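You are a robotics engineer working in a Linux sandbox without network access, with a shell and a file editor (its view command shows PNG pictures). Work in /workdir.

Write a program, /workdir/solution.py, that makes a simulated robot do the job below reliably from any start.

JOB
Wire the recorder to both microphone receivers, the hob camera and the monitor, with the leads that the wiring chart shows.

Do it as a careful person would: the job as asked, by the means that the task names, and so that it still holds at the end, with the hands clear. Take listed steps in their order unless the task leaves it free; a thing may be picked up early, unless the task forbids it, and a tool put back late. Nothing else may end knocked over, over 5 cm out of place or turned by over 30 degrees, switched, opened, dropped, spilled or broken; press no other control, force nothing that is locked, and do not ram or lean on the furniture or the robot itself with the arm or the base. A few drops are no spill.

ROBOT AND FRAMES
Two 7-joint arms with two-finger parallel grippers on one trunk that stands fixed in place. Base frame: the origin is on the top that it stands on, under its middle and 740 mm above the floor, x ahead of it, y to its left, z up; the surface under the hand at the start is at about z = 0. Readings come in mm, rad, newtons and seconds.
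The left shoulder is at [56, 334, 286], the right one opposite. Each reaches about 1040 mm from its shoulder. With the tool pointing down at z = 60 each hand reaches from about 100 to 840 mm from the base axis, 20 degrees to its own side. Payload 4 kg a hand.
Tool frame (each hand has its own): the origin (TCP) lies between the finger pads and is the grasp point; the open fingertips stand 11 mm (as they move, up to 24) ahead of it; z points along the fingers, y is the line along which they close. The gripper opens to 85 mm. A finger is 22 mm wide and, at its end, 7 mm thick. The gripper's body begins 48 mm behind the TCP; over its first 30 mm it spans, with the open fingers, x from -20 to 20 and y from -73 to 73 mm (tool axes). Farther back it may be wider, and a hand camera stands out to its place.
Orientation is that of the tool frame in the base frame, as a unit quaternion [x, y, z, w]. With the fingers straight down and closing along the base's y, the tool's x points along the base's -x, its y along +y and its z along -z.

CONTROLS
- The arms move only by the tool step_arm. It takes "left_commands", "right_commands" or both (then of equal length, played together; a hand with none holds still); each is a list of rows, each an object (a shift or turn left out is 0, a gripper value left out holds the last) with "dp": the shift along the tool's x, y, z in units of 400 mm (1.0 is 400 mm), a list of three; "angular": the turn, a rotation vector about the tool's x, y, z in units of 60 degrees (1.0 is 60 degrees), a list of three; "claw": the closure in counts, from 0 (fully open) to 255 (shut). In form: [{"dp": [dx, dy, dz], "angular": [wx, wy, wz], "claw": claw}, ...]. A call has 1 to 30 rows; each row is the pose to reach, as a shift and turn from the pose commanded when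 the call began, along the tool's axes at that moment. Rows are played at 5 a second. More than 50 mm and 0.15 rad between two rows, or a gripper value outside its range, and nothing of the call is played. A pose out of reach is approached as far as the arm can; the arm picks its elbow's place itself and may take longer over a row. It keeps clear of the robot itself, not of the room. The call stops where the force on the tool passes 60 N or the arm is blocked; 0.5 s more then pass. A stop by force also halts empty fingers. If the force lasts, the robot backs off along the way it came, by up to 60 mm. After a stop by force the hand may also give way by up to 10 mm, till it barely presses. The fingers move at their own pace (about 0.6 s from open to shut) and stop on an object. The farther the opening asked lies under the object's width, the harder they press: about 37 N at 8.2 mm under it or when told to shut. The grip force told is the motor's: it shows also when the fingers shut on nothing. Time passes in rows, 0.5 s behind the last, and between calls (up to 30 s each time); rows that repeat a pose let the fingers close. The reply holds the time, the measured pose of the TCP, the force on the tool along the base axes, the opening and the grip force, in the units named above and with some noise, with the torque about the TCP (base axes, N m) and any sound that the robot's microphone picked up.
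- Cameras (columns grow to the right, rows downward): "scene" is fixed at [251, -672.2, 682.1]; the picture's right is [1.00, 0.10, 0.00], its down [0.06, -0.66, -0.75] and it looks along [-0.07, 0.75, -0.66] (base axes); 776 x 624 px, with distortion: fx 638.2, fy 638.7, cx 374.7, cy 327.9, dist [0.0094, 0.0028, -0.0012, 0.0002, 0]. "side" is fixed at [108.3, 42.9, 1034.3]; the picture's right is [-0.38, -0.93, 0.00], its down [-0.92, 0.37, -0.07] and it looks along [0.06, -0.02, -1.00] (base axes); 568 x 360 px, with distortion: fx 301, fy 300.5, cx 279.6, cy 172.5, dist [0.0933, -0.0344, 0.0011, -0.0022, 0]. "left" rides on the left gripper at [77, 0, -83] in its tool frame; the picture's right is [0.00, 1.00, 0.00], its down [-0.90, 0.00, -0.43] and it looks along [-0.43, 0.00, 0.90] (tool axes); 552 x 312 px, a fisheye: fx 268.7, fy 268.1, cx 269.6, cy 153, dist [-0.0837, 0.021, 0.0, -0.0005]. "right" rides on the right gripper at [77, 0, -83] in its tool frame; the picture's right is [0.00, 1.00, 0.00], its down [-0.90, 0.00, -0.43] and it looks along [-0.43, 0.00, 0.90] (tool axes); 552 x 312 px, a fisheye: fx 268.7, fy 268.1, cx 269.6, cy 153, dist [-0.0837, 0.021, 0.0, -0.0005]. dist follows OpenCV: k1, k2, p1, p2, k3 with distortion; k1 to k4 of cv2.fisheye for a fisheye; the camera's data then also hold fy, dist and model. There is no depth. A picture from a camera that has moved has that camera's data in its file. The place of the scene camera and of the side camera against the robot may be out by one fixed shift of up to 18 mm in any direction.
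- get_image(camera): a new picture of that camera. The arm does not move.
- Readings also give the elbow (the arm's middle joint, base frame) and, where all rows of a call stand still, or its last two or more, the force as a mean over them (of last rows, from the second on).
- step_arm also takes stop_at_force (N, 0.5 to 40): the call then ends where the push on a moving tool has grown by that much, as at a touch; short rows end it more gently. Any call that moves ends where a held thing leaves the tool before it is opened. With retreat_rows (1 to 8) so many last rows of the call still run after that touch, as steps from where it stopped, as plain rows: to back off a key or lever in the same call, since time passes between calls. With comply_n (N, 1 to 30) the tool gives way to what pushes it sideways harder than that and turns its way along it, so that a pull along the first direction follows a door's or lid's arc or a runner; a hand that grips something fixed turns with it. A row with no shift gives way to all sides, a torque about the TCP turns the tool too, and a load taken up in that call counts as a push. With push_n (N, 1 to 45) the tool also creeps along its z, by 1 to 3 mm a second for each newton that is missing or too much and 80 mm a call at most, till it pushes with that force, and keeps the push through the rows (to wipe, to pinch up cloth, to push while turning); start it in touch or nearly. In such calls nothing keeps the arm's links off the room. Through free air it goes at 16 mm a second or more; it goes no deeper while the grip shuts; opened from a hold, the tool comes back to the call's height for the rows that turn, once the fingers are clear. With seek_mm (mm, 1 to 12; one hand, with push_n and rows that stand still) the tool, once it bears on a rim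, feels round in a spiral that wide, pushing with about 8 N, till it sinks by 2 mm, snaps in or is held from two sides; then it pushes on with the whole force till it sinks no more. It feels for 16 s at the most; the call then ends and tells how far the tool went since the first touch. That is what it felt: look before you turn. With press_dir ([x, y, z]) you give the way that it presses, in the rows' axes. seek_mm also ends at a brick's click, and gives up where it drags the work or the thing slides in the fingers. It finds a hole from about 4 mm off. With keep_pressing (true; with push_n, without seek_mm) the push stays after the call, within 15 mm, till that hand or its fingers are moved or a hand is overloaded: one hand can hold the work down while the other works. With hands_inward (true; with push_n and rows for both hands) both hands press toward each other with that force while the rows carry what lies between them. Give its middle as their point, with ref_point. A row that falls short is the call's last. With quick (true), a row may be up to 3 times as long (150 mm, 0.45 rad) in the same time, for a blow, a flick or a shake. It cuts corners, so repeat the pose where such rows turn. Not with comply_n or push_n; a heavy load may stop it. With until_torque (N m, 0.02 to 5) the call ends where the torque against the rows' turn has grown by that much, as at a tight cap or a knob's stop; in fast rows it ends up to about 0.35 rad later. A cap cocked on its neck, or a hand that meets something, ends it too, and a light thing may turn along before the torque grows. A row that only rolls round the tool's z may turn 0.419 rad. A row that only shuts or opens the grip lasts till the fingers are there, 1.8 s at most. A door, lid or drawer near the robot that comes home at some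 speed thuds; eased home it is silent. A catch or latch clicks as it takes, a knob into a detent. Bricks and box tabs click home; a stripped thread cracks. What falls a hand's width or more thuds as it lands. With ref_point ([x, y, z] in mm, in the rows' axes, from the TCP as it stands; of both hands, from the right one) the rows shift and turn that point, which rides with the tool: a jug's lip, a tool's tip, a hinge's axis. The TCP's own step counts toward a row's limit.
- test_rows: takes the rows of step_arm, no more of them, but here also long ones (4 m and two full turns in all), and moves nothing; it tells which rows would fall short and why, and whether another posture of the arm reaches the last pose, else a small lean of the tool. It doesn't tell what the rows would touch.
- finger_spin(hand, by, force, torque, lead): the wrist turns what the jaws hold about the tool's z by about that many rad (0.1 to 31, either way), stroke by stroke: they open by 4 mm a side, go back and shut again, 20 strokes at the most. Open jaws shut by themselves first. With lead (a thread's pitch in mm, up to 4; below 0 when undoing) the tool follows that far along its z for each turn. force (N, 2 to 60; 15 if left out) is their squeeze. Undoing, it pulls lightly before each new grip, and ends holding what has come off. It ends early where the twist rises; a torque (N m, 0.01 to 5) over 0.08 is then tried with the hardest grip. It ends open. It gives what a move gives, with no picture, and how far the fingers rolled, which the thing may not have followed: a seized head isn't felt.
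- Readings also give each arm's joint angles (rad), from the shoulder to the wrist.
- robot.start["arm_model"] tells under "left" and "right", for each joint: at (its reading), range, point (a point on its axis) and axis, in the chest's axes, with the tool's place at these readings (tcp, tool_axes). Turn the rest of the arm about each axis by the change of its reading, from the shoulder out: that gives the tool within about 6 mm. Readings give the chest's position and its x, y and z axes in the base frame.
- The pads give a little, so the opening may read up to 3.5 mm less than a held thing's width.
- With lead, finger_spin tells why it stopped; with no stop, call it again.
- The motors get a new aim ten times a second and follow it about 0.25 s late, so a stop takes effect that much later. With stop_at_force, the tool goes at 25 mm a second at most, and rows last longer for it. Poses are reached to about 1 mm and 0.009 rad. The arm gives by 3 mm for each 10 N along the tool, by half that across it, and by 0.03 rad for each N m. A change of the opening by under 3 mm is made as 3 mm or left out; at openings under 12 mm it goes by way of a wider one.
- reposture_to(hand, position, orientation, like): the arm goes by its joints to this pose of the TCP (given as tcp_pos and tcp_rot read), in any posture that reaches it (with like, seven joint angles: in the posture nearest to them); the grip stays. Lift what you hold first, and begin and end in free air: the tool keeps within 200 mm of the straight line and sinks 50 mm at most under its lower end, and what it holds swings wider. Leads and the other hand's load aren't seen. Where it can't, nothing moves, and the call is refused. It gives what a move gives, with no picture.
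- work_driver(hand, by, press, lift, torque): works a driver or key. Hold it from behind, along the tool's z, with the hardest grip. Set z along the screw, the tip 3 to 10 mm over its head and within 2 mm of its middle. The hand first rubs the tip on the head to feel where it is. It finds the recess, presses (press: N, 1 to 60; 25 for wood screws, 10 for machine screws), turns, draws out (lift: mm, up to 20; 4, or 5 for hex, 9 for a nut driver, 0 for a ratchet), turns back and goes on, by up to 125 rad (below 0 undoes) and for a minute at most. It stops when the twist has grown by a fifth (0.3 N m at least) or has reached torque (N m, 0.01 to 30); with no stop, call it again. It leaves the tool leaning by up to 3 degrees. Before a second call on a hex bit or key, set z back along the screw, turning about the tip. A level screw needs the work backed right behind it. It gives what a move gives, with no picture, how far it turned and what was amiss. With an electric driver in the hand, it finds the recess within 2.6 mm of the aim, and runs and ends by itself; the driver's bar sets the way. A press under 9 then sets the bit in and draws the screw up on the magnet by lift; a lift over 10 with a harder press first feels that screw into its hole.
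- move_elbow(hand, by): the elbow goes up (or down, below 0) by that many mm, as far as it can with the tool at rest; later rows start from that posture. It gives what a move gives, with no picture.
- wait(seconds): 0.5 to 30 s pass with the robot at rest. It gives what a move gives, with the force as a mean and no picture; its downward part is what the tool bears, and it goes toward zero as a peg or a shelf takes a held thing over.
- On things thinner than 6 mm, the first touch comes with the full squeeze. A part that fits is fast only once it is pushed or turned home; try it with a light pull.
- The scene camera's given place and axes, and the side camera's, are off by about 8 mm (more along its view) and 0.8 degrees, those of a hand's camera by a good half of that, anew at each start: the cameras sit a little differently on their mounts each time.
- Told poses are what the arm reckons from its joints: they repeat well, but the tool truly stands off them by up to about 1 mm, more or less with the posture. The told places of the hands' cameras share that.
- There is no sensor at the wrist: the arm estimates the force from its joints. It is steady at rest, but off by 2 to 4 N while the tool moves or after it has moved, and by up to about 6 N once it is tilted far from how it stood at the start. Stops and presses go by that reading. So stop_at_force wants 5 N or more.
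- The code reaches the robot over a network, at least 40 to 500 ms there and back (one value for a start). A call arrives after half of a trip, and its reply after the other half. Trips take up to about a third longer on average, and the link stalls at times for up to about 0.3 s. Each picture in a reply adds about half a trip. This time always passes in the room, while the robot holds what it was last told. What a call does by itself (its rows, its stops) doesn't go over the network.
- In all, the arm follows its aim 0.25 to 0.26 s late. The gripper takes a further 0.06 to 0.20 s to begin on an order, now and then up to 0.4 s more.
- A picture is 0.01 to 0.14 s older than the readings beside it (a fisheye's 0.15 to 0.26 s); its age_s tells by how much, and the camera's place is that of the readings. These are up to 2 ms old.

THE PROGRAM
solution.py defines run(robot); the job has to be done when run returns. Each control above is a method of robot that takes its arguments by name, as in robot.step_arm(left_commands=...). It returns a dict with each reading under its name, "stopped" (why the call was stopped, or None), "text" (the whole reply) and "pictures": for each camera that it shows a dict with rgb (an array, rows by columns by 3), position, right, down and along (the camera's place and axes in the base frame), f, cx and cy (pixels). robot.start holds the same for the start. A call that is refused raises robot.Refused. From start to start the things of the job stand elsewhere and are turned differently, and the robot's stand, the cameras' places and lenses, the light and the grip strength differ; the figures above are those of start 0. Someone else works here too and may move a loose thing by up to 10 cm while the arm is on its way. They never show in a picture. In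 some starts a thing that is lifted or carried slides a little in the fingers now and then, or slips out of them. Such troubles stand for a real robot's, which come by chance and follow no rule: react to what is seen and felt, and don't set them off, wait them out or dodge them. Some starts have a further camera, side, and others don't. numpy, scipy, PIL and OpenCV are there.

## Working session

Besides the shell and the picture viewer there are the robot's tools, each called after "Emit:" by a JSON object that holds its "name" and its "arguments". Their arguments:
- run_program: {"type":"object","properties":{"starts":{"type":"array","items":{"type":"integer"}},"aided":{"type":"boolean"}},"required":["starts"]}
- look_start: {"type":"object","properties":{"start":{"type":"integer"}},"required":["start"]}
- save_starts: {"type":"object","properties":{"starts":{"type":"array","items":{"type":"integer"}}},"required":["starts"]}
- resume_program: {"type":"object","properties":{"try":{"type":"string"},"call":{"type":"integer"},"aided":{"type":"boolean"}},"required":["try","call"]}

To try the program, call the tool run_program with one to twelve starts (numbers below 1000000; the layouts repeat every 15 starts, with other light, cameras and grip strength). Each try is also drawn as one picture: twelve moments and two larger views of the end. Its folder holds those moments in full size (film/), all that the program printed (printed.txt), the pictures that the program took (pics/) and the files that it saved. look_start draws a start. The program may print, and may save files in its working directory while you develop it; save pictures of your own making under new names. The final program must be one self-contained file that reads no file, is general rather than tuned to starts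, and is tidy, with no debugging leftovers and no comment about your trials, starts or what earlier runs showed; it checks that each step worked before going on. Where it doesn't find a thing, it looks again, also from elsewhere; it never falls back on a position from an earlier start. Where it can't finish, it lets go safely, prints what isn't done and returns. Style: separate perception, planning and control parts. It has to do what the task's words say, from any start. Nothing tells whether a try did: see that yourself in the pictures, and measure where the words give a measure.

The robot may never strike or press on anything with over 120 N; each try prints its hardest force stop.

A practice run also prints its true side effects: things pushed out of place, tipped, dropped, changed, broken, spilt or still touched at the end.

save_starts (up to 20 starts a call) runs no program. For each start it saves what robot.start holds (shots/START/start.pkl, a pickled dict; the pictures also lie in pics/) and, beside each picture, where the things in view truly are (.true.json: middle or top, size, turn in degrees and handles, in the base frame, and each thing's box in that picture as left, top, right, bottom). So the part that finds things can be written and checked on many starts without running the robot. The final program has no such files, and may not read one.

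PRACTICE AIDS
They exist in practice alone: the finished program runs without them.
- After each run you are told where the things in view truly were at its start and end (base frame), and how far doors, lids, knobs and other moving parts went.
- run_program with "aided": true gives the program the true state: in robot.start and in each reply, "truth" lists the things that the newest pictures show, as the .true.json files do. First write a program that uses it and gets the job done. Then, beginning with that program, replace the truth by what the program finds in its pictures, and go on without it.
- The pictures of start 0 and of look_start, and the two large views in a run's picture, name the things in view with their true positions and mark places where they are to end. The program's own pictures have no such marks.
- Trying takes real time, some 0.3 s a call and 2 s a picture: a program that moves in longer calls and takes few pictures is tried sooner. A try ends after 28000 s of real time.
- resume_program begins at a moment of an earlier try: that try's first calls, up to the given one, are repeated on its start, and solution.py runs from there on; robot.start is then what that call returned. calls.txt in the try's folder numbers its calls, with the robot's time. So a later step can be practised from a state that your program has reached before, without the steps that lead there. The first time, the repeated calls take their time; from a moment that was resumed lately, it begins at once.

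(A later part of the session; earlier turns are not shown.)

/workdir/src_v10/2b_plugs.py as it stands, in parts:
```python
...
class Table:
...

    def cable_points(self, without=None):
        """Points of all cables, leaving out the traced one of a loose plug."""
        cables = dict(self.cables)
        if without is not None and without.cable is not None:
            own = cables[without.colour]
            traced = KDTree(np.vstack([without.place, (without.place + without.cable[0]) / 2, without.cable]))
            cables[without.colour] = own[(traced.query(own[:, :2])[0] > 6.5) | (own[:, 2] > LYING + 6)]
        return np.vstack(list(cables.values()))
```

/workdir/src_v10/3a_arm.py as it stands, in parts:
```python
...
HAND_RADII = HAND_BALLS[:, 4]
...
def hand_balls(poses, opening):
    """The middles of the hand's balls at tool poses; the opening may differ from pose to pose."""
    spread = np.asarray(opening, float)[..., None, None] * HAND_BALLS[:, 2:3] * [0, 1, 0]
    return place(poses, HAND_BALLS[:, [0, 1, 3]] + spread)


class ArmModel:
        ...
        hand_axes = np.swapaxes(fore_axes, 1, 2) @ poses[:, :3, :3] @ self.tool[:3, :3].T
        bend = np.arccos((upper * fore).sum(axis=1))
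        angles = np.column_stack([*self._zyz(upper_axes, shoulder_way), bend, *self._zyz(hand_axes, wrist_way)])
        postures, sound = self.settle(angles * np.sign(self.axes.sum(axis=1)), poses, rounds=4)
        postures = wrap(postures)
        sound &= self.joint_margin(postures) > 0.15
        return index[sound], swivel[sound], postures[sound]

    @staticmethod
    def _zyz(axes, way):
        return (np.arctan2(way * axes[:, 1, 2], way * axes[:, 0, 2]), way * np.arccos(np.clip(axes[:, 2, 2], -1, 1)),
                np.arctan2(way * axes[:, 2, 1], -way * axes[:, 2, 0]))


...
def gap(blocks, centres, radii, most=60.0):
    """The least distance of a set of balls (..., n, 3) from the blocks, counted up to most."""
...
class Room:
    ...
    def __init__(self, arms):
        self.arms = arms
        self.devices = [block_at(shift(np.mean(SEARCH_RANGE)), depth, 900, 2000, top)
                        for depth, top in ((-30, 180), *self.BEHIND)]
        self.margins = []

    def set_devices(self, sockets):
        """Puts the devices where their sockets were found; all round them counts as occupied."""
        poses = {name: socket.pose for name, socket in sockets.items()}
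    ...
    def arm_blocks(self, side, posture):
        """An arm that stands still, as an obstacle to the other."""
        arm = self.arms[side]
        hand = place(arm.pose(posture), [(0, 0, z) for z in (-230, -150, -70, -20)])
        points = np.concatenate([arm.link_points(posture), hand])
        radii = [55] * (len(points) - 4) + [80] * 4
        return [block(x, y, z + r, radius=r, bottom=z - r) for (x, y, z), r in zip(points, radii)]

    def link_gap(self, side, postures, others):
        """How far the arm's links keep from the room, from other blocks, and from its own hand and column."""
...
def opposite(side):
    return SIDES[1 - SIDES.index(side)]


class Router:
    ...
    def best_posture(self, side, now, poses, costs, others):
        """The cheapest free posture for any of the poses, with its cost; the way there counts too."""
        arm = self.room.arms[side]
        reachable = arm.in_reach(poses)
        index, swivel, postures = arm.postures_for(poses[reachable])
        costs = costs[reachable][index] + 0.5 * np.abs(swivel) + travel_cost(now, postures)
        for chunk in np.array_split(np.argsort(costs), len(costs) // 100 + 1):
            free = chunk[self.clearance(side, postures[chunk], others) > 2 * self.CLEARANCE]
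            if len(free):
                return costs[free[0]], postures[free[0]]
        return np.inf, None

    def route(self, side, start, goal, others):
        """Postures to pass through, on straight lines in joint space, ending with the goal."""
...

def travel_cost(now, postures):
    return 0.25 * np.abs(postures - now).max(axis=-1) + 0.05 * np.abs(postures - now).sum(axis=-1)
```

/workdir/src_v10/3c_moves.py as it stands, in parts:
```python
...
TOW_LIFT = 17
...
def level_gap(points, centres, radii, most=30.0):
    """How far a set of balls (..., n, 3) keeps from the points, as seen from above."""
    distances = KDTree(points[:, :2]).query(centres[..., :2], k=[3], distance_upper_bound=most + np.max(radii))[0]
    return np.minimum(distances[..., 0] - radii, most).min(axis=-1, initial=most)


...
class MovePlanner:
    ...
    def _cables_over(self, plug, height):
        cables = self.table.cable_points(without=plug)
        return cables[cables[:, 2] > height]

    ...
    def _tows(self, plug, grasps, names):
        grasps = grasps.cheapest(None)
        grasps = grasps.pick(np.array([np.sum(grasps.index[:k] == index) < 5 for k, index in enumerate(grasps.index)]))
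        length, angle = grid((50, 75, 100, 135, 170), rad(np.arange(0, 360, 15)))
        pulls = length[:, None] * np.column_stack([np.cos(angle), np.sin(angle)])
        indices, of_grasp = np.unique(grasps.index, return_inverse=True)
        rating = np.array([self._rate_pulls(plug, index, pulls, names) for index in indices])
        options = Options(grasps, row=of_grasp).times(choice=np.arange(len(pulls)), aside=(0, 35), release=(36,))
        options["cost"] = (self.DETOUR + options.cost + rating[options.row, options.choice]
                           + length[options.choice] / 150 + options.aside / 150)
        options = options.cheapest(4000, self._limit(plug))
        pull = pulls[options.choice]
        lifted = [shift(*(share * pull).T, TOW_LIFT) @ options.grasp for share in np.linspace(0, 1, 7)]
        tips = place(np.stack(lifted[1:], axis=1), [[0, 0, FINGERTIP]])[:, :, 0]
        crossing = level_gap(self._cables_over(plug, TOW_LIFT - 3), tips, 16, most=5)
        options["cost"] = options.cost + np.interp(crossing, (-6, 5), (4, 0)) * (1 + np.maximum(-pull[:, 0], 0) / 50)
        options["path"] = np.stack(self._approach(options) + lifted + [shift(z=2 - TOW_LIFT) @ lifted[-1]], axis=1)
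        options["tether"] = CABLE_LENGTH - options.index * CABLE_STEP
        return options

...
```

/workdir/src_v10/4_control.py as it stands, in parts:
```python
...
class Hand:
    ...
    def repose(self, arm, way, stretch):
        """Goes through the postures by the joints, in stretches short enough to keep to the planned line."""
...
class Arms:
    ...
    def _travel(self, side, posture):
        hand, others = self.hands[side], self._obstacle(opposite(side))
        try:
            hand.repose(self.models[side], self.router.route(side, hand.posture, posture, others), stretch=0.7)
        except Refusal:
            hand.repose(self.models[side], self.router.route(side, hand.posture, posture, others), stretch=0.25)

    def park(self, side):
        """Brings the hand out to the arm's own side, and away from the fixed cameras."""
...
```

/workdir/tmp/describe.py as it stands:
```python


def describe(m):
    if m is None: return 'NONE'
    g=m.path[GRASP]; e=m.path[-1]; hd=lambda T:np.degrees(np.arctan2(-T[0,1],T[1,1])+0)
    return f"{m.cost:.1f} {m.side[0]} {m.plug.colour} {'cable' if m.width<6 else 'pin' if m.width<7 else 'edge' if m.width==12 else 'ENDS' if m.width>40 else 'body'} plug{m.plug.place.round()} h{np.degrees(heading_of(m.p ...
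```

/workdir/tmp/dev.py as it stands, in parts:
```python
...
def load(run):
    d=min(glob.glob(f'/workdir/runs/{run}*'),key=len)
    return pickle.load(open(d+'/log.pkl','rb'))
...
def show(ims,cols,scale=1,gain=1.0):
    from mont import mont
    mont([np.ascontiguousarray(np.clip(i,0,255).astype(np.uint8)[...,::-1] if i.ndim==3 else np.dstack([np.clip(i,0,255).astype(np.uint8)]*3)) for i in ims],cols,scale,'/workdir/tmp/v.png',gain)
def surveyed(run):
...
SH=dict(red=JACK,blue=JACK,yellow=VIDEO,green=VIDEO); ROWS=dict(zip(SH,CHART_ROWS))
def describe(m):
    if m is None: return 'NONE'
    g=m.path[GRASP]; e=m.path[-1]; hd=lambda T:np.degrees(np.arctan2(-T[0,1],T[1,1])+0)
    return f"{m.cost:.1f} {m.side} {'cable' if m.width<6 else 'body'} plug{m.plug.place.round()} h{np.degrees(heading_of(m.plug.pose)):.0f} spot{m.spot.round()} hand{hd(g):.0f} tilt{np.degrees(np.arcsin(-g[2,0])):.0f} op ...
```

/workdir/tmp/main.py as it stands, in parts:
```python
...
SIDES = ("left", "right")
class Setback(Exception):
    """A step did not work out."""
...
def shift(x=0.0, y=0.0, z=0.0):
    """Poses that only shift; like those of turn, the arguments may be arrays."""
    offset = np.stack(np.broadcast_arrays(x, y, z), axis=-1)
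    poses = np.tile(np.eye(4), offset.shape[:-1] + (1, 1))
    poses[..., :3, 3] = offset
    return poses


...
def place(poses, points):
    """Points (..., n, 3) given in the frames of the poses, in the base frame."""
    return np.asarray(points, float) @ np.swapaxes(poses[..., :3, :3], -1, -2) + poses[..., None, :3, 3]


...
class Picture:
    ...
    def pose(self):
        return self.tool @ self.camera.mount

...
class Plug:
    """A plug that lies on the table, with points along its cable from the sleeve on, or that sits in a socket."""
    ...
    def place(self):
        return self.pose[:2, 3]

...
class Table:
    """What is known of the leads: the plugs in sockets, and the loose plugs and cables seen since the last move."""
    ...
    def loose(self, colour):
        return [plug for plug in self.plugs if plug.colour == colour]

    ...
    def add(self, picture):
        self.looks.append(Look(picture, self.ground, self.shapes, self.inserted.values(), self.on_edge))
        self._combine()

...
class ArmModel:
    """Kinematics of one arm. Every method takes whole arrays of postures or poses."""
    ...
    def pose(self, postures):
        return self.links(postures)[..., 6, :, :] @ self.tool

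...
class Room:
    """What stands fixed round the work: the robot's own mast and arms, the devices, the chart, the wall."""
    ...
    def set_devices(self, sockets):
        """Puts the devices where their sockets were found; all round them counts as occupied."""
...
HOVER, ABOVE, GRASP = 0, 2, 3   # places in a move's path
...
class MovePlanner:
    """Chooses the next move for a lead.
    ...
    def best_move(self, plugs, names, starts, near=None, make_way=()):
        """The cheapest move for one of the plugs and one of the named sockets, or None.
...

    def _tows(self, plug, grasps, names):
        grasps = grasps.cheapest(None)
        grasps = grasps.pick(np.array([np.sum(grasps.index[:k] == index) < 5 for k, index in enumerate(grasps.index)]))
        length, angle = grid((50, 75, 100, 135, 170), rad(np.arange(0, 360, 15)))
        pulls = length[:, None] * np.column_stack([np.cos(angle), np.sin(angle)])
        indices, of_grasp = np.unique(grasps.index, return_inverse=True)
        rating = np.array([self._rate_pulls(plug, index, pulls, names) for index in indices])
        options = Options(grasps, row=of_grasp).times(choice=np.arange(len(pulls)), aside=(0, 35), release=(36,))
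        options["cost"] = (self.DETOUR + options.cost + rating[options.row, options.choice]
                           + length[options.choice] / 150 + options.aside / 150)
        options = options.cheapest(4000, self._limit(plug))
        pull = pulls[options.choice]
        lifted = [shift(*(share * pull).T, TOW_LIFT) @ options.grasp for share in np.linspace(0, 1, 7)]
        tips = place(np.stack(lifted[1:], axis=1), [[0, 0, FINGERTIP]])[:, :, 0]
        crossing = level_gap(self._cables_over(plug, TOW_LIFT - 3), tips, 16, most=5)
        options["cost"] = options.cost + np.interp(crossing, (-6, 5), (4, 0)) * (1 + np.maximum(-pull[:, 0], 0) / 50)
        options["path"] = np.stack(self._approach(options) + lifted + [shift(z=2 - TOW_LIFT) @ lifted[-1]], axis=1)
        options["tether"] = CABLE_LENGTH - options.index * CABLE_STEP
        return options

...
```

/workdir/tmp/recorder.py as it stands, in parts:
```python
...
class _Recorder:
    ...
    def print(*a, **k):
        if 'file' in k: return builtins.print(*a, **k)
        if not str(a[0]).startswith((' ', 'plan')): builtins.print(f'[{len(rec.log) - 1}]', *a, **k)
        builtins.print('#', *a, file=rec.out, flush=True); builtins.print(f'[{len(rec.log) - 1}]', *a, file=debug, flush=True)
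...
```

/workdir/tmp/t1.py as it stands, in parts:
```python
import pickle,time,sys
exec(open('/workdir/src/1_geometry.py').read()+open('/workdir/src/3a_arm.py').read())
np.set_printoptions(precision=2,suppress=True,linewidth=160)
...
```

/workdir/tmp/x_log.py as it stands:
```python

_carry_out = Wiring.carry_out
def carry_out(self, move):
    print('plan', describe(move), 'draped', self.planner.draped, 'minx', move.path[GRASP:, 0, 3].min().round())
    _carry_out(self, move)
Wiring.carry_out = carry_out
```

```bash
cd /workdir && python - <<'E'
def edit(p,pairs):
    s=open(p).read()
    for a,b in pairs:
        assert s.count(a)==1,a
        s=s.replace(a,b)
    open(p,'w').write(s)
edit('src/3a_arm.py',[
('''        self.margins = []

''','''        self.margins = []
        self.refused = {side: np.empty((0, 7)) for side in arms}    # postures that the robot found no way to

'''),
('''    @staticmethod
    def column(arm):''','''    def note_refusal(self, side, posture):
        self.refused[side] = np.vstack([self.refused[side], posture])

    def posture_cost(self, side, now, postures):
        """What speaks against going to each of the postures: its way, and that much the same was refused."""
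        way = np.abs(postures - now)
        apart = np.abs(postures[:, None] - self.refused[side])[..., :4].max(axis=2).min(axis=1, initial=np.inf)
        return 0.25 * way.max(axis=1) + 0.05 * way.sum(axis=1) + np.interp(apart, (0.2, 0.45), (8, 0))

    @staticmethod
    def column(arm):'''),
('0.5 * np.abs(swivel) + travel_cost(now, postures)','0.5 * np.abs(swivel) + self.room.posture_cost(side, now, postures)'),
('''

def travel_cost(now, postures):
    return 0.25 * np.abs(postures - now).max(axis=-1) + 0.05 * np.abs(postures - now).sum(axis=-1)
''',''),
])
edit('src/3c_moves.py',[
('0.5 * np.abs(swivel) + travel_cost(now, postures)','0.5 * np.abs(swivel) + self.room.posture_cost(side, now, postures)'),
('''        crossing = level_gap(self._cables_over(plug, TOW_LIFT - 3), tips, 16, most=5)
''','''        in_the_way = np.vstack([self._cables_over(plug, TOW_LIFT - 3), self.table.plugged_cables()])
        crossing = level_gap(in_the_way, tips, 16, most=5)
'''),
])
edit('src/2b_plugs.py',[
('''    def cable_points(self, without=None):''','''    def plugged_cables(self):
        """Points of the leads that are in at both ends. These have no slack to give, and lie over the loose ones."""
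        colours = [plug.colour for plug in self.inserted.values()]
        return np.vstack([np.empty((0, 3))] + [self.cables[one] for one in self.shapes if colours.count(one) == 2])

    def cable_points(self, without=None):'''),
])
edit('src/4_control.py',[
('''        try:
            hand.repose(self.models[side], self.router.route(side, hand.posture, posture, others), stretch=0.7)
        except Refusal:
            hand.repose(self.models[side], self.router.route(side, hand.posture, posture, others), stretch=0.25)
''','''        for stretch in (0.7, 0.25):
            try:
                return hand.repose(self.models[side], self.router.route(side, hand.posture, posture, others), stretch)
            except Refusal:
                continue
        self.room.note_refusal(side, posture)
        raise Setback(f"the robot found no way for the {side} arm")
'''),
])
E
grep -n "travel_cost" src/*.py; tail -c 120 src/3a_arm.py; OMP_NUM_THREADS=1 timeout 550 python tmp/t60.py > tmp/t60_after.txt; diff tmp/t60_before.txt tmp/t60_after.txt | grep '^[<>]' | sed 's/ plug\[/ [/; s/ h-\?[0-9]*$//' | cut -c1-120
```

```text
eak
                checked.add(edge)
            else:
                return list(nodes[way[1:]])
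        return None
< start59:355 7.6 l green cable [99. -4.] h67 spot[ 72. -82.] -> [ 145. -101.]
> start59:355 7.8 l green cable [99. -4.] h67 spot[ 78. -61.] -> [152. -65.]
< start64:209 8.3 r red cable [84. -8.] h-78 spot[67. 88.] -> [184. 155.]
> start64:209 8.6 l red pin [84. -8.] h-78 spot[ 90. -36.] -> [198.   1.]
< start69:164 6.9 r red cable [108.  23.] h-70 spot[86. 87.] -> [159. 106.]
> start69:164 7.3 r red cable [108.  23.] h-70 spot[86. 87.] -> [ 86. 162.]
< start62:156 7.0 r red cable [93.  7.] h-78 spot[78. 88.] -> [174. 114.]
> start62:156 7.4 r red cable [93.  7.] h-78 spot[81. 52.] -> [178.  82.]
< start79:189 8.2 r red cable [83. -7.] h-77 spot[ 67. 104.] -> [184. 171.]
< start86:192 8.9 l red cable [116. 445.] h-82 spot[107. 503.] -> [201. 607.]
> start79:189 8.7 l red pin [83. -7.] h-77 spot[ 89. -35.] -> [188.  -3.]
> start86:192 9.1 l red cable [116. 445.] h-82 spot[100. 564.] -> [194. 664.]
< start84:177 6.9 r red cable [107.  26.] h-69 spot[85. 89.] -> [157. 108.]
< start84:394 7.2 l green cable [180. -67.] h88 spot[ 177. -119.] -> [ 102. -119.]
< start92:157 6.9 r red cable [93.  8.] h-76 spot[76. 89.] -> [172. 114.]
> start84:177 7.3 r red cable [107.  26.] h-69 spot[85. 89.] -> [ 85. 164.]
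> start84:394 7.7 l green cable [180. -67.] h88 spot[ 173. -133.] -> [ 221. -146.]
> start92:157 7.6 r red cable [93.  8.] h-76 spot[79. 53.] -> [177.  83.]
< start454:229 8.0 r red cable [82. -3.] h-82 spot[70. 93.] -> [140. 164.]
> start454:229 8.7 r red cable [82. -3.] h-82 spot[72. 78.] -> [ 91. 150.]
< start49:230 7.6 r red cable [82.  1.] h-82 spot[74. 83.] -> [124. 169.]
> start49:230 8.2 r red cable [82.  1.] h-82 spot[74. 83.] -> [ 93. 155.]
< start64:233 7.7 r red cable [85. -3.] h-81 spot[73. 78.] -> [160. 128.]
< start70:419 7.9 l green cable [ 64. -30.] h112 spot[ 81. -72.] -> [ 147. -113.]
< start488:373 9.2 r green cable [212. 287.] h56 spot[128. 155.] -> [128.  55.]
< start623:432 9.1 r green cable [212. 287.] h57 spot[128. 155.] -> [128.  55.]
< start639:184 7.0 r red cable [107.  23.] h-71 spot[ 78. 115.] -> [150. 135.]
> start64:233 8.5 r red cable [85. -3.] h-81 spot[73. 78.] -> [ 92. 150.]
> start70:419 8.3 l green cable [ 64. -30.] h112 spot[ 81. -72.] -> [199.  -8.]
> start488:373 9.6 r green ENDS [212. 287.] h56 spot[204. 300.] -> [212. 240.]
> start623:432 9.5 r green ENDS [212. 287.] h57 spot[204. 299.] -> [211. 239.]
> start639:184 7.3 r red cable [107.  23.] h-71 spot[87. 87.] -> [ 87. 162.]
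< start639:422 14.9 l yellow cable [272. -33.] h71 spot[254. -81.] -> [157. -55.]
> start639:422 15.1 l yellow cable [272. -33.] h71 spot[254. -81.] -> [137. -14.]
```

```bash
cd /workdir && grep "639:342" tmp/t60_before.txt tmp/t60_after.txt; cat > tmp/t61.py <<'E'
import sys; sys.path.insert(0,'/workdir/tmp')
from dev import *
exec(open('/workdir/tmp/describe.py').read())
run='047_start639'
log=load(run); start=log[0][2]; P,N=surveyed(run)
room=Room({s:ArmModel(start,s) for s in SIDES}); room.set_devices(N)
T=Table(N,SH)
for c in ('red','blue','yellow'):
    for n in ROWS[c]: T.inserted[n]=Plug(c,SH[c],N[n].pose@shift(-17),socket=n)
L=[p for p in P if p.n in (334,337,342)]
for p in L[:2]: T.add(p)
r=L[1].reading; starts={s:(np.array(r[s+'_joint angles']),0) for s in SIDES}
pl=MovePlanner(room,T,N); m=pl.best_move(T.loose('green'),['MONITOR','MON'],starts); print(describe(m))
T.add(L[2]); r=L[2].reading
pl2=MovePlanner(room,T,N)
plugs=[p for p in T.loose('green') if p.place[0]>200]
m2=pl2.best_move(plugs,['MONITOR','MON'],{'left':(np.array(r['left_joint angles']),0)},near=np.array([245,-73])); print(describe(m2))
im=np.full((700,560,3),255,np.uint8)
f=lambda p:(int((340-p[0])*1.7),int((p[1]+340)*1.7))
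for c,col in (('yellow',(200,160,0)),('green',(0,150,0))):
    for p in T.cables[c]: cv2.circle(im,f(p),1,col if p[2]<14 else (255,0,0),-1)
for mv,col in ((m,(0,0,255)),(m2,(255,0,255))):
    if mv is not None:
        for t in mv.path[GRASP:]: cv2.circle(im,f(t[:3,3]),27,col,1)
cv2.circle(im,f((128,-140)),27,(0,0,0),2)
show([im],1,0.8)
E
python tmp/t61.py
```

```text
tmp/t60_before.txt:start639:342 8.8 l green cable plug[226. -25.] h116 spot[248. -88.] -> [ 131. -155.] h93
tmp/t60_after.txt:start639:342 8.8 l green cable plug[226. -25.] h116 spot[248. -88.] -> [ 131. -155.] h93
8.8 l green cable plug[226. -25.] h116 spot[248. -88.] hand93 tilt0 open20 -> [ 131. -155.] h93
8.3 l green cable plug[226. -25.] h116 spot[247. -88.] hand92 tilt0 open20 -> [ 130. -155.] h92
```

View /workdir/tmp/v.png

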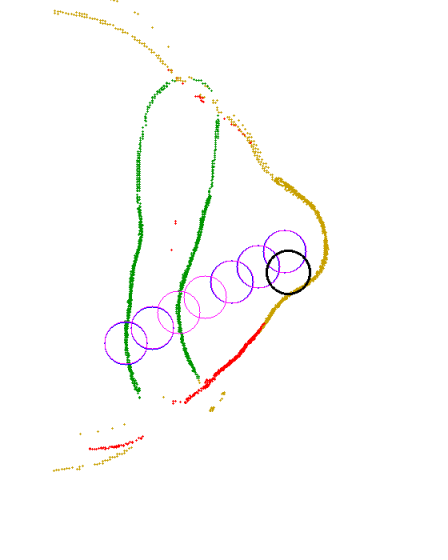

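```bash
cd /workdir && python - <<'E'
p='src/3c_moves.py'; s=open(p).read()
a='''        in_the_way = np.vstack([self._cables_over(plug, TOW_LIFT - 3), self.table.plugged_cables()])
        crossing = level_gap(in_the_way, tips, 16, most=5)
        options["cost"] = options.cost + np.interp(crossing, (-6, 5), (4, 0)) * (1 + np.maximum(-pull[:, 0], 0) / 50)
'''
b='''        crossing = level_gap(self._cables_over(plug, TOW_LIFT - 3), tips, 16, most=5)
        tugging = level_gap(self.table.plugged_cables(), tips[:, 3:], 40, most=5)
        outward = np.maximum(-pull[:, 0], 0) / 50
        options["cost"] = (options.cost + np.interp(crossing, (-6, 5), (4, 0)) * (1 + outward)
                           + np.interp(tugging, (-15, 5), (3, 0)) * outward)
'''
assert a in s; s=s.replace(a,b)
a='''    def _tows(self, plug, grasps, names):
'''
b=a+'''        """Pulls at the cable. One away from the devices must not take the fingers to a lead that is plugged in."""
'''
s=s.replace(a,b); open(p,'w').write(s)
E
OMP_NUM_THREADS=1 timeout 550 python tmp/t60.py > tmp/t60_after.txt; diff tmp/t60_before.txt tmp/t60_after.txt | grep '^[<>]' | sed 's/ plug\[/ [/; s/ h-\?[0-9]*$//' | cut -c1-120; ./build.sh tmp/describe.py tmp/x_log.py tmp/recorder.py; awk 'length>120' tmp/main.py
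```

```text
< start84:394 7.2 l green cable [180. -67.] h88 spot[ 177. -119.] -> [ 102. -119.]
> start84:394 7.7 l green cable [180. -67.] h88 spot[ 173. -133.] -> [ 221. -146.]
< start639:342 8.8 l green cable [226. -25.] h116 spot[248. -88.] -> [ 131. -155.]
> start639:342 9.0 l green body [183. -41.] h120 spot[182. -39.] -> MON
2420 solution.py
```

Emit:
{"name": "run_program", "arguments": {"starts": [623,488,53,639,84,69]}}

```text
start 623: the program ran to its end; ended at 1215 s after 597 calls; force stops 0; side effects: none; picture: runs/048_start623/film.png
truly, at the start (base frame, mm): blue lead middle [154.0, 580.0, 7.0]; blue jack plug middle [237.0, 446.0, 7.0], turned 33.0 degrees; blue jack plug middle [194.0, 435.0, 8.0], turned 12.0 degrees; red lead middle [120.0, 591.0, 4.0]; red jack plug middle [143.0, 438.0, 7.0], turned -178.0 degrees; red jack plug middle [94.0, 433.0, 7.0], turned -178.0 degrees; yellow lead middle [276.0, 44.0, 3.0]; yellow video plug middle [256.0, 193.0, 6.0], turned 27.0 degrees; yellow video plug middle [213.0, 171.0, 6.0], turned 27.0 degrees; green lead middle [112.0, 178.0, 3.0]; green video plug middle [211.0, 287.0, 6.0], turned -33.0 degrees; green video plug middle [171.0, 313.0, 6.0], turned -33.0 degrees; wiring chart middle [604.0, 220.0, 178.0], turned -96.0 degrees
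truly, at the end (base frame, mm): blue lead middle [192.0, 491.0, 29.0]; blue jack plug middle [313.0, 645.0, 42.0], turned 90.0 degrees; blue jack plug middle [313.0, 339.0, 42.0], turned -90.0 degrees; red lead middle [162.0, 459.0, 20.0]; red jack plug middle [313.0, 525.0, 42.0], turned -90.0 degrees; red jack plug middle [313.0, 387.0, 42.0], turned -90.0 degrees; yellow lead middle [181.0, 147.0, 21.0]; yellow video plug middle [302.0, -10.0, 42.0], turned -90.0 degrees; yellow video plug middle [302.0, 291.0, 42.0], turned -90.0 degrees; green lead middle [162.0, 169.0, 19.0]; green video plug middle [302.0, 115.0, 42.0], turned -90.0 degrees; green video plug middle [302.0, 243.0, 42.0], turned -90.0 degrees
[163] The blue lead: the robot found no way for the right arm.
[166] The blue lead: the robot found no way for the right arm.
[174] The blue lead: the robot found no way for the right arm.
[178] The blue lead: the robot found no way for the right arm.
[597] All four leads are plugged in at both ends.

start 488: the program ran to its end; ended at 1452 s after 711 calls; force stops 0; side effects: none; picture: runs/048_start488/film.png
truly, at the start (base frame, mm): blue lead middle [154.0, 580.0, 7.0]; blue jack plug middle [237.0, 446.0, 7.0], turned 33.0 degrees; blue jack plug middle [194.0, 435.0, 8.0], turned 12.0 degrees; red lead middle [120.0, 591.0, 4.0]; red jack plug middle [143.0, 438.0, 7.0], turned -178.0 degrees; red jack plug middle [94.0, 433.0, 7.0], turned -178.0 degrees; yellow lead middle [276.0, 44.0, 3.0]; yellow video plug middle [256.0, 193.0, 6.0], turned 27.0 degrees; yellow video plug middle [213.0, 171.0, 6.0], turned 27.0 degrees; green lead middle [112.0, 178.0, 3.0]; green video plug middle [211.0, 287.0, 6.0],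 turned -33.0 degrees; green video plug middle [171.0, 313.0, 6.0], turned -33.0 degrees; wiring chart middle [604.0, 220.0, 178.0], turned -96.0 degrees
truly, at the end (base frame, mm): blue lead middle [192.0, 490.0, 28.0]; blue jack plug middle [313.0, 645.0, 42.0], turned 90.0 degrees; blue jack plug middle [313.0, 339.0, 42.0], turned -91.0 degrees; red lead middle [162.0, 460.0, 21.0]; red jack plug middle [313.0, 525.0, 42.0], turned -90.0 degrees; red jack plug middle [313.0, 387.0, 42.0], turned -90.0 degrees; yellow lead middle [180.0, 145.0, 19.0]; yellow video plug middle [302.0, -9.0, 42.0], turned -91.0 degrees; yellow video plug middle [302.0, 290.0, 41.0], turned -87.0 degrees; green lead middle [161.0, 176.0, 20.0]; green video plug middle [302.0, 115.0, 42.0], turned -90.0 degrees; green video plug middle [302.0, 243.0, 42.0], turned -90.0 degrees
[160] The blue lead: the robot found no way for the right arm.
[163] The blue lead: the robot found no way for the right arm.
[171] The blue lead: the robot found no way for the right arm.
[175] The blue lead: the robot found no way for the right arm.
[182] The blue lead: the robot found no way for the right arm.
[229] The blue lead: the robot found no way for the right arm.
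[711] All four leads are plugged in at both ends.

start 53: the program ran to its end; ended at 996 s after 503 calls; force stops 0; side effects: none; picture: runs/048_start53/film.png
truly, at the start (base frame, mm): blue lead middle [154.0, 580.0, 7.0]; blue jack plug middle [237.0, 446.0, 7.0], turned 33.0 degrees; blue jack plug middle [194.0, 435.0, 8.0], turned 12.0 degrees; red lead middle [120.0, 591.0, 4.0]; red jack plug middle [143.0, 438.0, 7.0], turned -178.0 degrees; red jack plug middle [94.0, 433.0, 7.0], turned -178.0 degrees; yellow lead middle [276.0, 44.0, 3.0]; yellow video plug middle [256.0, 193.0, 6.0], turned 27.0 degrees; yellow video plug middle [213.0, 171.0, 6.0], turned 27.0 degrees; green lead middle [112.0, 178.0, 3.0]; green video plug middle [211.0, 287.0, 6.0], turned -33.0 degrees; green video plug middle [171.0, 313.0, 6.0], turned -33.0 degrees; wiring chart middle [604.0, 220.0, 178.0], turned -96.0 degrees
truly, at the end (base frame, mm): blue lead middle [197.0, 493.0, 31.0]; blue jack plug middle [313.0, 645.0, 42.0], turned 90.0 degrees; blue jack plug middle [313.0, 339.0, 42.0], turned 90.0 degrees; red lead middle [161.0, 461.0, 22.0]; red jack plug middle [313.0, 525.0, 42.0], turned -90.0 degrees; red jack plug middle [313.0, 387.0, 42.0], turned -91.0 degrees; yellow lead middle [181.0, 147.0, 22.0]; yellow video plug middle [302.0, -9.0, 42.0], turned -91.0 degrees; yellow video plug middle [302.0, 291.0, 42.0], turned -90.0 degrees; green lead middle [162.0, 168.0, 20.0]; green video plug middle [302.0, 115.0, 42.0], turned -90.0 degrees; green video plug middle [302.0, 243.0, 43.0], turned -90.0 degrees
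[503] All four leads are plugged in at both ends.

start 639: the program ran to its end; ended at 1021 s after 507 calls; force stops 0; side effects: none; picture: runs/048_start639/film.png
truly, at the start (base frame, mm): blue lead middle [292.0, 335.0, 3.0]; blue jack plug middle [271.0, 176.0, 8.0], turned 149.0 degrees; blue jack plug middle [229.0, 201.0, 8.0], turned 149.0 degrees; red lead middle [23.0, 187.0, 3.0]; red jack plug middle [138.0, 79.0, 8.0], turned -142.0 degrees; red jack plug middle [100.0, 49.0, 8.0], turned -142.0 degrees; yellow lead middle [274.0, -301.0, 3.0]; yellow video plug middle [307.0, -157.0, 6.0], turned -4.0 degrees; yellow video plug middle [259.0, -154.0, 6.0], turned -4.0 degrees; green lead middle [224.0, -174.0, 3.0]; green video plug middle [225.0, -23.0, 6.0], turned 25.0 degrees; green video plug middle [181.0, -44.0, 6.0], turned 25.0 degrees; wiring chart middle [622.0, 41.0, 178.0], turned -87.0 degrees
truly, at the end (base frame, mm): blue lead middle [189.0, 192.0, 29.0]; blue jack plug middle [313.0, 345.0, 42.0], turned -90.0 degrees; blue jack plug middle [313.0, 39.0, 42.0], turned 90.0 degrees; red lead middle [162.0, 169.0, 27.0]; red jack plug middle [313.0, 225.0, 42.0], turned -90.0 degrees; red jack plug middle [313.0, 87.0, 42.0], turned -90.0 degrees; yellow lead middle [180.0, -164.0, 20.0]; yellow video plug middle [302.0, -310.0, 42.0], turned -90.0 degrees; yellow video plug middle [302.0, -9.0, 42.0], turned -89.0 degrees; green lead middle [165.0, -99.0, 19.0]; green video plug middle [303.0, -185.0, 42.0], turned -90.0 degrees; green video plug middle [302.0, -57.0, 42.0], turned -89.0 degrees; press handle middle [380.0, 710.0, 12.0], turned -90.0 degrees; press spindle middle [380.0, 870.0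, 56.0], turned -90.0 degrees
[325] The yellow lead: the fingers hold 0.0 mm instead of 12.0 mm.
[507] All four leads are plugged in at both ends.

start 84: the program ran to its end; ended at 933 s after 471 calls; force stops 0; side effects: none; picture: runs/048_start84/film.png
truly, at the start (base frame, mm): blue lead middle [292.0, 335.0, 3.0]; blue jack plug middle [271.0, 176.0, 8.0], turned 149.0 degrees; blue jack plug middle [229.0, 201.0, 8.0], turned 149.0 degrees; red lead middle [23.0, 187.0, 3.0]; red jack plug middle [138.0, 79.0, 8.0], turned -142.0 degrees; red jack plug middle [100.0, 49.0, 8.0], turned -142.0 degrees; yellow lead middle [274.0, -301.0, 3.0]; yellow video plug middle [307.0, -157.0, 6.0], turned -4.0 degrees; yellow video plug middle [259.0, -154.0, 6.0], turned -4.0 degrees; green lead middle [224.0, -174.0, 3.0]; green video plug middle [225.0, -23.0, 6.0], turned 25.0 degrees; green video plug middle [181.0, -44.0, 6.0], turned 25.0 degrees; wiring chart middle [622.0, 41.0, 178.0], turned -87.0 degrees
truly, at the end (base frame, mm): blue lead middle [190.0, 192.0, 29.0]; blue jack plug middle [313.0, 345.0, 42.0], turned -90.0 degrees; blue jack plug middle [313.0, 39.0, 42.0], turned 90.0 degrees; red lead middle [162.0, 168.0, 27.0]; red jack plug middle [313.0, 225.0, 42.0], turned -90.0 degrees; red jack plug middle [313.0, 87.0, 42.0], turned -90.0 degrees; yellow lead middle [180.0, -160.0, 22.0]; yellow video plug middle [302.0, -310.0, 42.0], turned -91.0 degrees; yellow video plug middle [302.0, -9.0, 42.0], turned -89.0 degrees; green lead middle [163.0, -105.0, 18.0]; green video plug middle [302.0, -185.0, 42.0], turned -90.0 degrees; green video plug middle [302.0, -57.0, 43.0], turned -90.0 degrees; press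 handle middle [380.0, 710.0, 12.0], turned -90.0 degrees; press spindle middle [380.0, 870.0, 56.0], turned -90.0 degrees
[471] All four leads are plugged in at both ends.

start 69: the program ran to its end; ended at 946 s after 500 calls; force stops 0; side effects: none; picture: runs/048_start69/film.png
truly, at the start (base frame, mm): blue lead middle [292.0, 335.0, 3.0]; blue jack plug middle [271.0, 176.0, 8.0], turned 149.0 degrees; blue jack plug middle [229.0, 201.0, 8.0], turned 149.0 degrees; red lead middle [23.0, 187.0, 3.0]; red jack plug middle [138.0, 79.0, 8.0], turned -142.0 degrees; red jack plug middle [100.0, 49.0, 8.0], turned -142.0 degrees; yellow lead middle [274.0, -301.0, 3.0]; yellow video plug middle [307.0, -157.0, 6.0], turned -4.0 degrees; yellow video plug middle [259.0, -154.0, 6.0], turned -4.0 degrees; green lead middle [224.0, -174.0, 3.0]; green video plug middle [225.0, -23.0, 6.0], turned 25.0 degrees; green video plug middle [181.0, -44.0, 6.0], turned 25.0 degrees; wiring chart middle [622.0, 41.0, 178.0], turned -87.0 degrees
truly, at the end (base frame, mm): blue lead middle [183.0, 187.0, 18.0]; blue jack plug middle [313.0, 345.0, 42.0], turned -90.0 degrees; blue jack plug middle [313.0, 39.0, 42.0], turned -91.0 degrees; red lead middle [162.0, 158.0, 19.0]; red jack plug middle [313.0, 225.0, 42.0], turned -90.0 degrees; red jack plug middle [313.0, 87.0, 42.0], turned -90.0 degrees; yellow lead middle [179.0, -161.0, 21.0]; yellow video plug middle [302.0, -310.0, 42.0], turned -90.0 degrees; yellow video plug middle [302.0, -9.0, 42.0], turned -89.0 degrees; green lead middle [163.0, -105.0, 18.0]; green video plug middle [302.0, -185.0, 42.0], turned -90.0 degrees; green video plug middle [303.0, -57.0, 42.0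], turned -90.0 degrees; press handle middle [380.0, 710.0, 12.0], turned -90.0 degrees; press spindle middle [380.0, 870.0, 56.0], turned -90.0 degrees
[500] All four leads are plugged in at both ends.
```

```bash
cd /workdir && cut -c1-150 runs/048_start488/debug.txt | sed 's/ spot\[[^]]*\]//; s/ open[0-9]*//; s/draped.*//' | head -14; sed -n '/    def link_gap/,/^$/p;/    def parked/,/^$/p;/    def link_balls/,/^$/p' src/3a_arm.py; cat > tmp/t62.py <<'E'
import sys; sys.path.insert(0,'/workdir/tmp')
from dev import *
rows=[]
for run in ('047_start623','048_start623','048_start488','048_start53','044_start486','044_start81'):
    log=load(run); start=log[0][2]; last=start
    room=Room({s:ArmModel(start,s) for s in SIDES}); room.devices=[]
    for i,(n,kw,r) in enumerate(log):
        if n=='reposture_to':
            s=kw['hand']; l=np.array(kw['like']); o=opposite(s); qo=np.array(last[o+'_joint angles'])
            A=room.arms[s]
            g=room.link_gap(s,l[None],room.arm_blocks(o,qo))[0]
            hb=hand_balls(A.pose(l[None]),45)
            gh=gap(room.arm_blocks(o,qo),hb,HAND_RADII)[0]
            if isinstance(r,str) or (s=='right' and l[0]>1.12): rows.append((isinstance(r,str),s[0],*l.round(2),*np.round(kw['position']),round(g),round(gh)))
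        if isinstance(r,dict) and 'clock' in r: last=r
for r in sorted(set(rows),key=lambda r:r[2]): print('REF' if r[0] else '   ',*r[1:])
E
python tmp/t62.py | awk 'NR%1==0' | tail -42
```

```text
[84] plan 2.8 l blue body plug[231. 453.] h-58 hand-73 tilt20 -> HOST h0 
[122] plan 8.8 r blue body plug[190. 454.] h-70 hand-70 tilt-30 -> [241. 333.] h-30 
[160] The blue lead: the robot found no way for the right arm.
[163] The blue lead: the robot found no way for the right arm.
[171] The blue lead: the robot found no way for the right arm.
[175] The blue lead: the robot found no way for the right arm.
[182] The blue lead: the robot found no way for the right arm.
[186] plan 10.1 r blue body plug[236. 334.] h-73 hand-103 tilt-20 -> [274. 256.] h7 
[229] The blue lead: the robot found no way for the right arm.
[246] plan 12.3 r blue cable plug[279. 262.] h-82 hand-60 tilt-10 -> [213. 389.] h-60 
[294] plan 1.1 r blue body plug[259. 304.] h-61 hand-61 tilt5 -> MIC 2 h0 
[340] plan 7.1 l red body plug[148. 420.] h-95 hand-95 tilt40 -> [219. 479.] h-95 
[371] plan 1.6 l red body plug[221. 477.] h-87 hand-87 tilt15 -> CHEF h0 
[405] plan 7.9 l red body plug[ 94. 439.] h-93 hand-93 tilt40 -> [120. 611.] h-93 
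    def parked(self, side):
        """The upper arm stands upright over its column while an arm is parked."""
        x, y, _ = self.arms[side].base
        return [block(x, y, 780, radius=70, bottom=350)]

    def link_gap(self, side, postures, others):
        """How far the arm's links keep from the room, from other blocks, and from its own hand and column."""
        arm = self.arms[side]
        points = arm.link_points(postures)
        foreign = self.MAST + self.devices + self.margins + others + self.column(self.arms[opposite(side)])
        hand = hand_balls(arm.pose(postures), TRAVEL_OPENING)[..., len(FINGER_BALLS) - 8:, None, :]
        own = np.linalg.norm(hand - points[..., None, :5, :], axis=-1).min(axis=-1) - HAND_RADII[len(FINGER_BALLS) - 8:]
        return np.minimum.reduce([gap(foreign, points, arm.LINK_RADIUS), own.min(axis=-1) - arm.LINK_RADIUS,
                                  gap(self.column(arm), points[..., 6:, :], arm.LINK_RADIUS),
                                  points[..., 2].min(axis=-1) - 150])

    r 1.36 0.71 0.01 1.47 -0.05 1.13 -1.02 148.0 143.0 121.0 60 60
    r 1.36 0.67 0.0 1.43 0.42 1.25 0.99 277.0 115.0 175.0 59 60
    r 1.36 0.81 0.0 1.41 0.41 0.45 -0.68 262.0 342.0 116.0 37 30
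    r 1.36 1.18 0.37 0.47 -0.39 1.55 -2.36 239.0 340.0 116.0 -5 0
    r 1.36 0.96 0.27 0.82 -0.08 1.36 0.05 299.0 283.0 162.0 60 60
    r 1.36 0.67 0.0 1.44 0.42 1.24 0.99 278.0 113.0 175.0 60 60
    r 1.36 0.3 0.0 2.3 1.41 0.4 1.1 265.0 51.0 165.0 60 60
    r 1.37 0.47 0.0 1.25 0.0 1.42 1.77 160.0 163.0 302.0 60 60
    r 1.37 0.48 -0.0 1.25 -0.0 1.42 1.77 160.0 163.0 302.0 60 60
    r 1.37 0.41 0.3 1.74 0.24 1.33 1.29 283.0 -66.0 226.0 60 60
    r 1.37 0.42 0.3 1.73 0.24 1.33 1.29 283.0 -64.0 226.0 60 60
    r 1.37 0.49 -0.06 1.79 -2.58 -0.83 -1.71 245.0 117.0 167.0 60 60
    r 1.38 0.94 0.35 0.82 -0.19 1.37 -0.51 291.0 285.0 171.0 60 60
    r 1.38 0.96 0.36 0.8 -0.2 1.4 -0.52 290.0 286.0 170.0 60 60
    r 1.38 0.29 0.0 2.31 1.41 0.41 1.08 260.0 49.0 165.0 60 60
    r 1.38 0.55 -0.0 1.13 0.0 1.46 2.03 161.0 192.0 302.0 60 57
    r 1.38 0.55 -0.0 1.13 0.0 1.46 2.03 160.0 192.0 302.0 60 57
    r 1.38 0.3 0.0 2.3 1.4 0.41 1.09 259.0 51.0 165.0 60 60
    r 1.38 0.55 -0.0 1.13 0.0 1.47 2.03 161.0 192.0 302.0 60 57
    r 1.4 1.08 0.56 0.61 -0.51 1.49 -2.29 273.0 331.0 156.0 -10 -7
    r 1.4 1.19 0.53 0.47 -0.52 1.57 -2.39 240.0 341.0 114.0 -11 -4
REF r 1.4 1.19 0.46 0.45 -0.42 1.55 -2.54 236.0 352.0 120.0 -24 -21
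    r 1.41 0.62 -0.0 1.65 -0.11 1.02 -0.49 99.0 109.0 121.0 60 60
    r 1.42 0.73 0.12 1.26 0.26 1.24 1.76 273.0 180.0 178.0 60 60
    r 1.43 0.66 -0.01 1.54 0.31 0.95 1.56 200.0 173.0 131.0 60 60
    r 1.43 0.62 -0.0 1.63 0.0 0.89 -0.26 128.0 155.0 120.0 60 52
    r 1.43 0.62 -0.0 1.63 0.0 0.89 -0.24 128.0 154.0 120.0 60 52
REF r 1.43 1.12 0.47 0.61 -0.42 1.47 -2.46 236.0 336.0 120.0 -23 -20
    r 1.44 1.21 0.72 0.46 -0.68 1.59 -2.42 239.0 345.0 115.0 -20 -11
    r 1.45 0.53 0.14 1.6 -2.72 -0.98 -2.38 289.0 130.0 201.0 60 60
    r 1.46 1.13 0.75 0.61 -0.67 1.52 -2.31 255.0 332.0 135.0 -9 -7
    r 1.48 0.54 0.0 1.9 0.86 0.85 1.03 273.0 88.0 153.0 60 60
REF r 1.48 1.23 0.91 0.46 -0.84 1.61 -2.45 236.0 352.0 120.0 -30 -21
    r 1.48 0.25 1.08 1.33 -0.3 0.86 0.49 555.0 31.0 518.0 60 60
    r 1.49 0.54 0.0 1.9 0.86 0.85 1.02 269.0 87.0 153.0 60 60
    r 1.5 0.54 0.0 1.89 0.85 0.86 1.02 268.0 90.0 153.0 60 60
    r 1.51 0.54 0.0 1.9 0.85 0.86 1.01 264.0 87.0 153.0 60 60
    r 1.51 0.54 0.0 1.89 0.85 0.87 1.01 262.0 90.0 153.0 60 60
    r 1.51 0.54 0.0 1.9 0.85 0.86 1.01 263.0 87.0 153.0 60 60
REF r 1.53 1.19 0.93 0.62 -0.84 1.56 -2.34 236.0 336.0 120.0 -23 -20
    r 1.59 0.61 0.3 1.26 -2.95 -1.21 -2.95 243.0 208.0 252.0 56 46
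    r 1.68 0.14 0.0 2.34 0.8 0.92 0.88 208.0 -80.0 202.0 47 60
```

```bash
cd /workdir && sed -n '/    def arm_blocks/,/^$/p;/    def link_points/,/^$/p' src/3a_arm.py; cat > tmp/t63.py <<'E'
import sys; sys.path.insert(0,'/workdir/tmp')
from dev import *
from collections import Counter
C=Counter()
for d in sorted(glob.glob('/workdir/runs/04[478]_*/log.pkl')):
    log=pickle.load(open(d,'rb')); start=log[0][2]; last=start
    for i,(n,kw,r) in enumerate(log):
        if n=='reposture_to':
            o=opposite(kw['hand'])
            if abs(last[o+'_tcp_pos'][1])>540 and abs(last[o+'_tcp_pos'][2]-400)<3:
                C[(o[0],tuple(np.round(last[o+'_joint angles'][:4],1).tolist()),tuple((np.round(np.array(last[o+'_elbow'])/10)*10).astype(int).tolist()),isinstance(r,str))]+=1
        if isinstance(r,dict) and 'clock' in r: last=r
for k,v in sorted(C.items(),key=lambda kv:(kv[0][0],abs(kv[0][2][1]))):
    if k[3] or v>60: print(k,v)
E
python tmp/t63.py | head -40
```

```text
    def link_points(self, postures):
        """Points along the upper arm (the first seven) and the forearm."""
        joints = self._joints(self.links(postures))[0]
        return np.concatenate([np.linspace(joints[..., 1, :], joints[..., 3, :], 7, axis=-2),
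                               np.linspace(joints[..., 3, :], joints[..., 5, :], 6, axis=-2)[..., 1:, :]], axis=-2)

    def arm_blocks(self, side, posture):
        """An arm that stands still, as an obstacle to the other."""
        arm = self.arms[side]
        hand = place(arm.pose(posture), [(0, 0, z) for z in (-230, -150, -70, -20)])
        points = np.concatenate([arm.link_points(posture), hand])
        radii = [55] * (len(points) - 4) + [80] * 4
        return [block(x, y, z + r, radius=r, bottom=z - r) for (x, y, z), r in zip(points, radii)]

('l', (-0.1, 0.5, 1.8, 1.5), (250, 360, 660), False) 133
('l', (-1.1, 0.1, 0.1, 1.5), (70, 360, 700), False) 73
('l', (0.2, -0.3, 1.5, 1.6), (-40, 360, 690), False) 95
('l', (-0.1, 0.5, 1.8, 1.5), (250, 360, 660), True) 28
('l', (0.2, -0.3, 1.4, 1.6), (-50, 370, 690), False) 138
('l', (-1.2, 0.1, 0.1, 1.5), (70, 370, 700), False) 97
('l', (-1.1, 0.1, 0.1, 1.5), (70, 370, 700), False) 177
('l', (-1.2, 0.1, -0.0, 1.5), (70, 370, 700), False) 104
('l', (-1.1, 0.1, 0.1, 1.5), (70, 370, 700), True) 3
('l', (-2.2, 0.3, -1.4, 1.4), (-20, 420, 690), False) 112
('l', (0.7, -0.3, 1.6, 1.5), (-20, 420, 690), False) 219
('l', (-2.2, 0.3, -1.4, 1.4), (-20, 420, 690), True) 1
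('l', (-2.2, 0.3, -1.3, 1.4), (-20, 420, 690), True) 1
('r', (0.2, -0.3, 1.4, 1.6), (-40, -360, 690), False) 82
('r', (0.2, -0.3, 1.5, 1.6), (-40, -360, 690), False) 233
('r', (0.2, -0.3, 1.4, 1.6), (-50, -360, 690), False) 75
('r', (-1.1, 0.1, 0.1, 1.5), (70, -360, 700), False) 151
('r', (0.2, -0.3, 1.4, 1.6), (-60, -370, 690), False) 427
('r', (0.2, -0.3, 1.4, 1.6), (-50, -370, 690), False) 295
('r', (-1.2, 0.1, 0.1, 1.5), (70, -370, 700), False) 135
('r', (-1.2, 0.1, 0.0, 1.5), (70, -370, 700), False) 97
('r', (-0.9, 0.2, 0.0, 1.3), (110, -410, 700), False) 166
```

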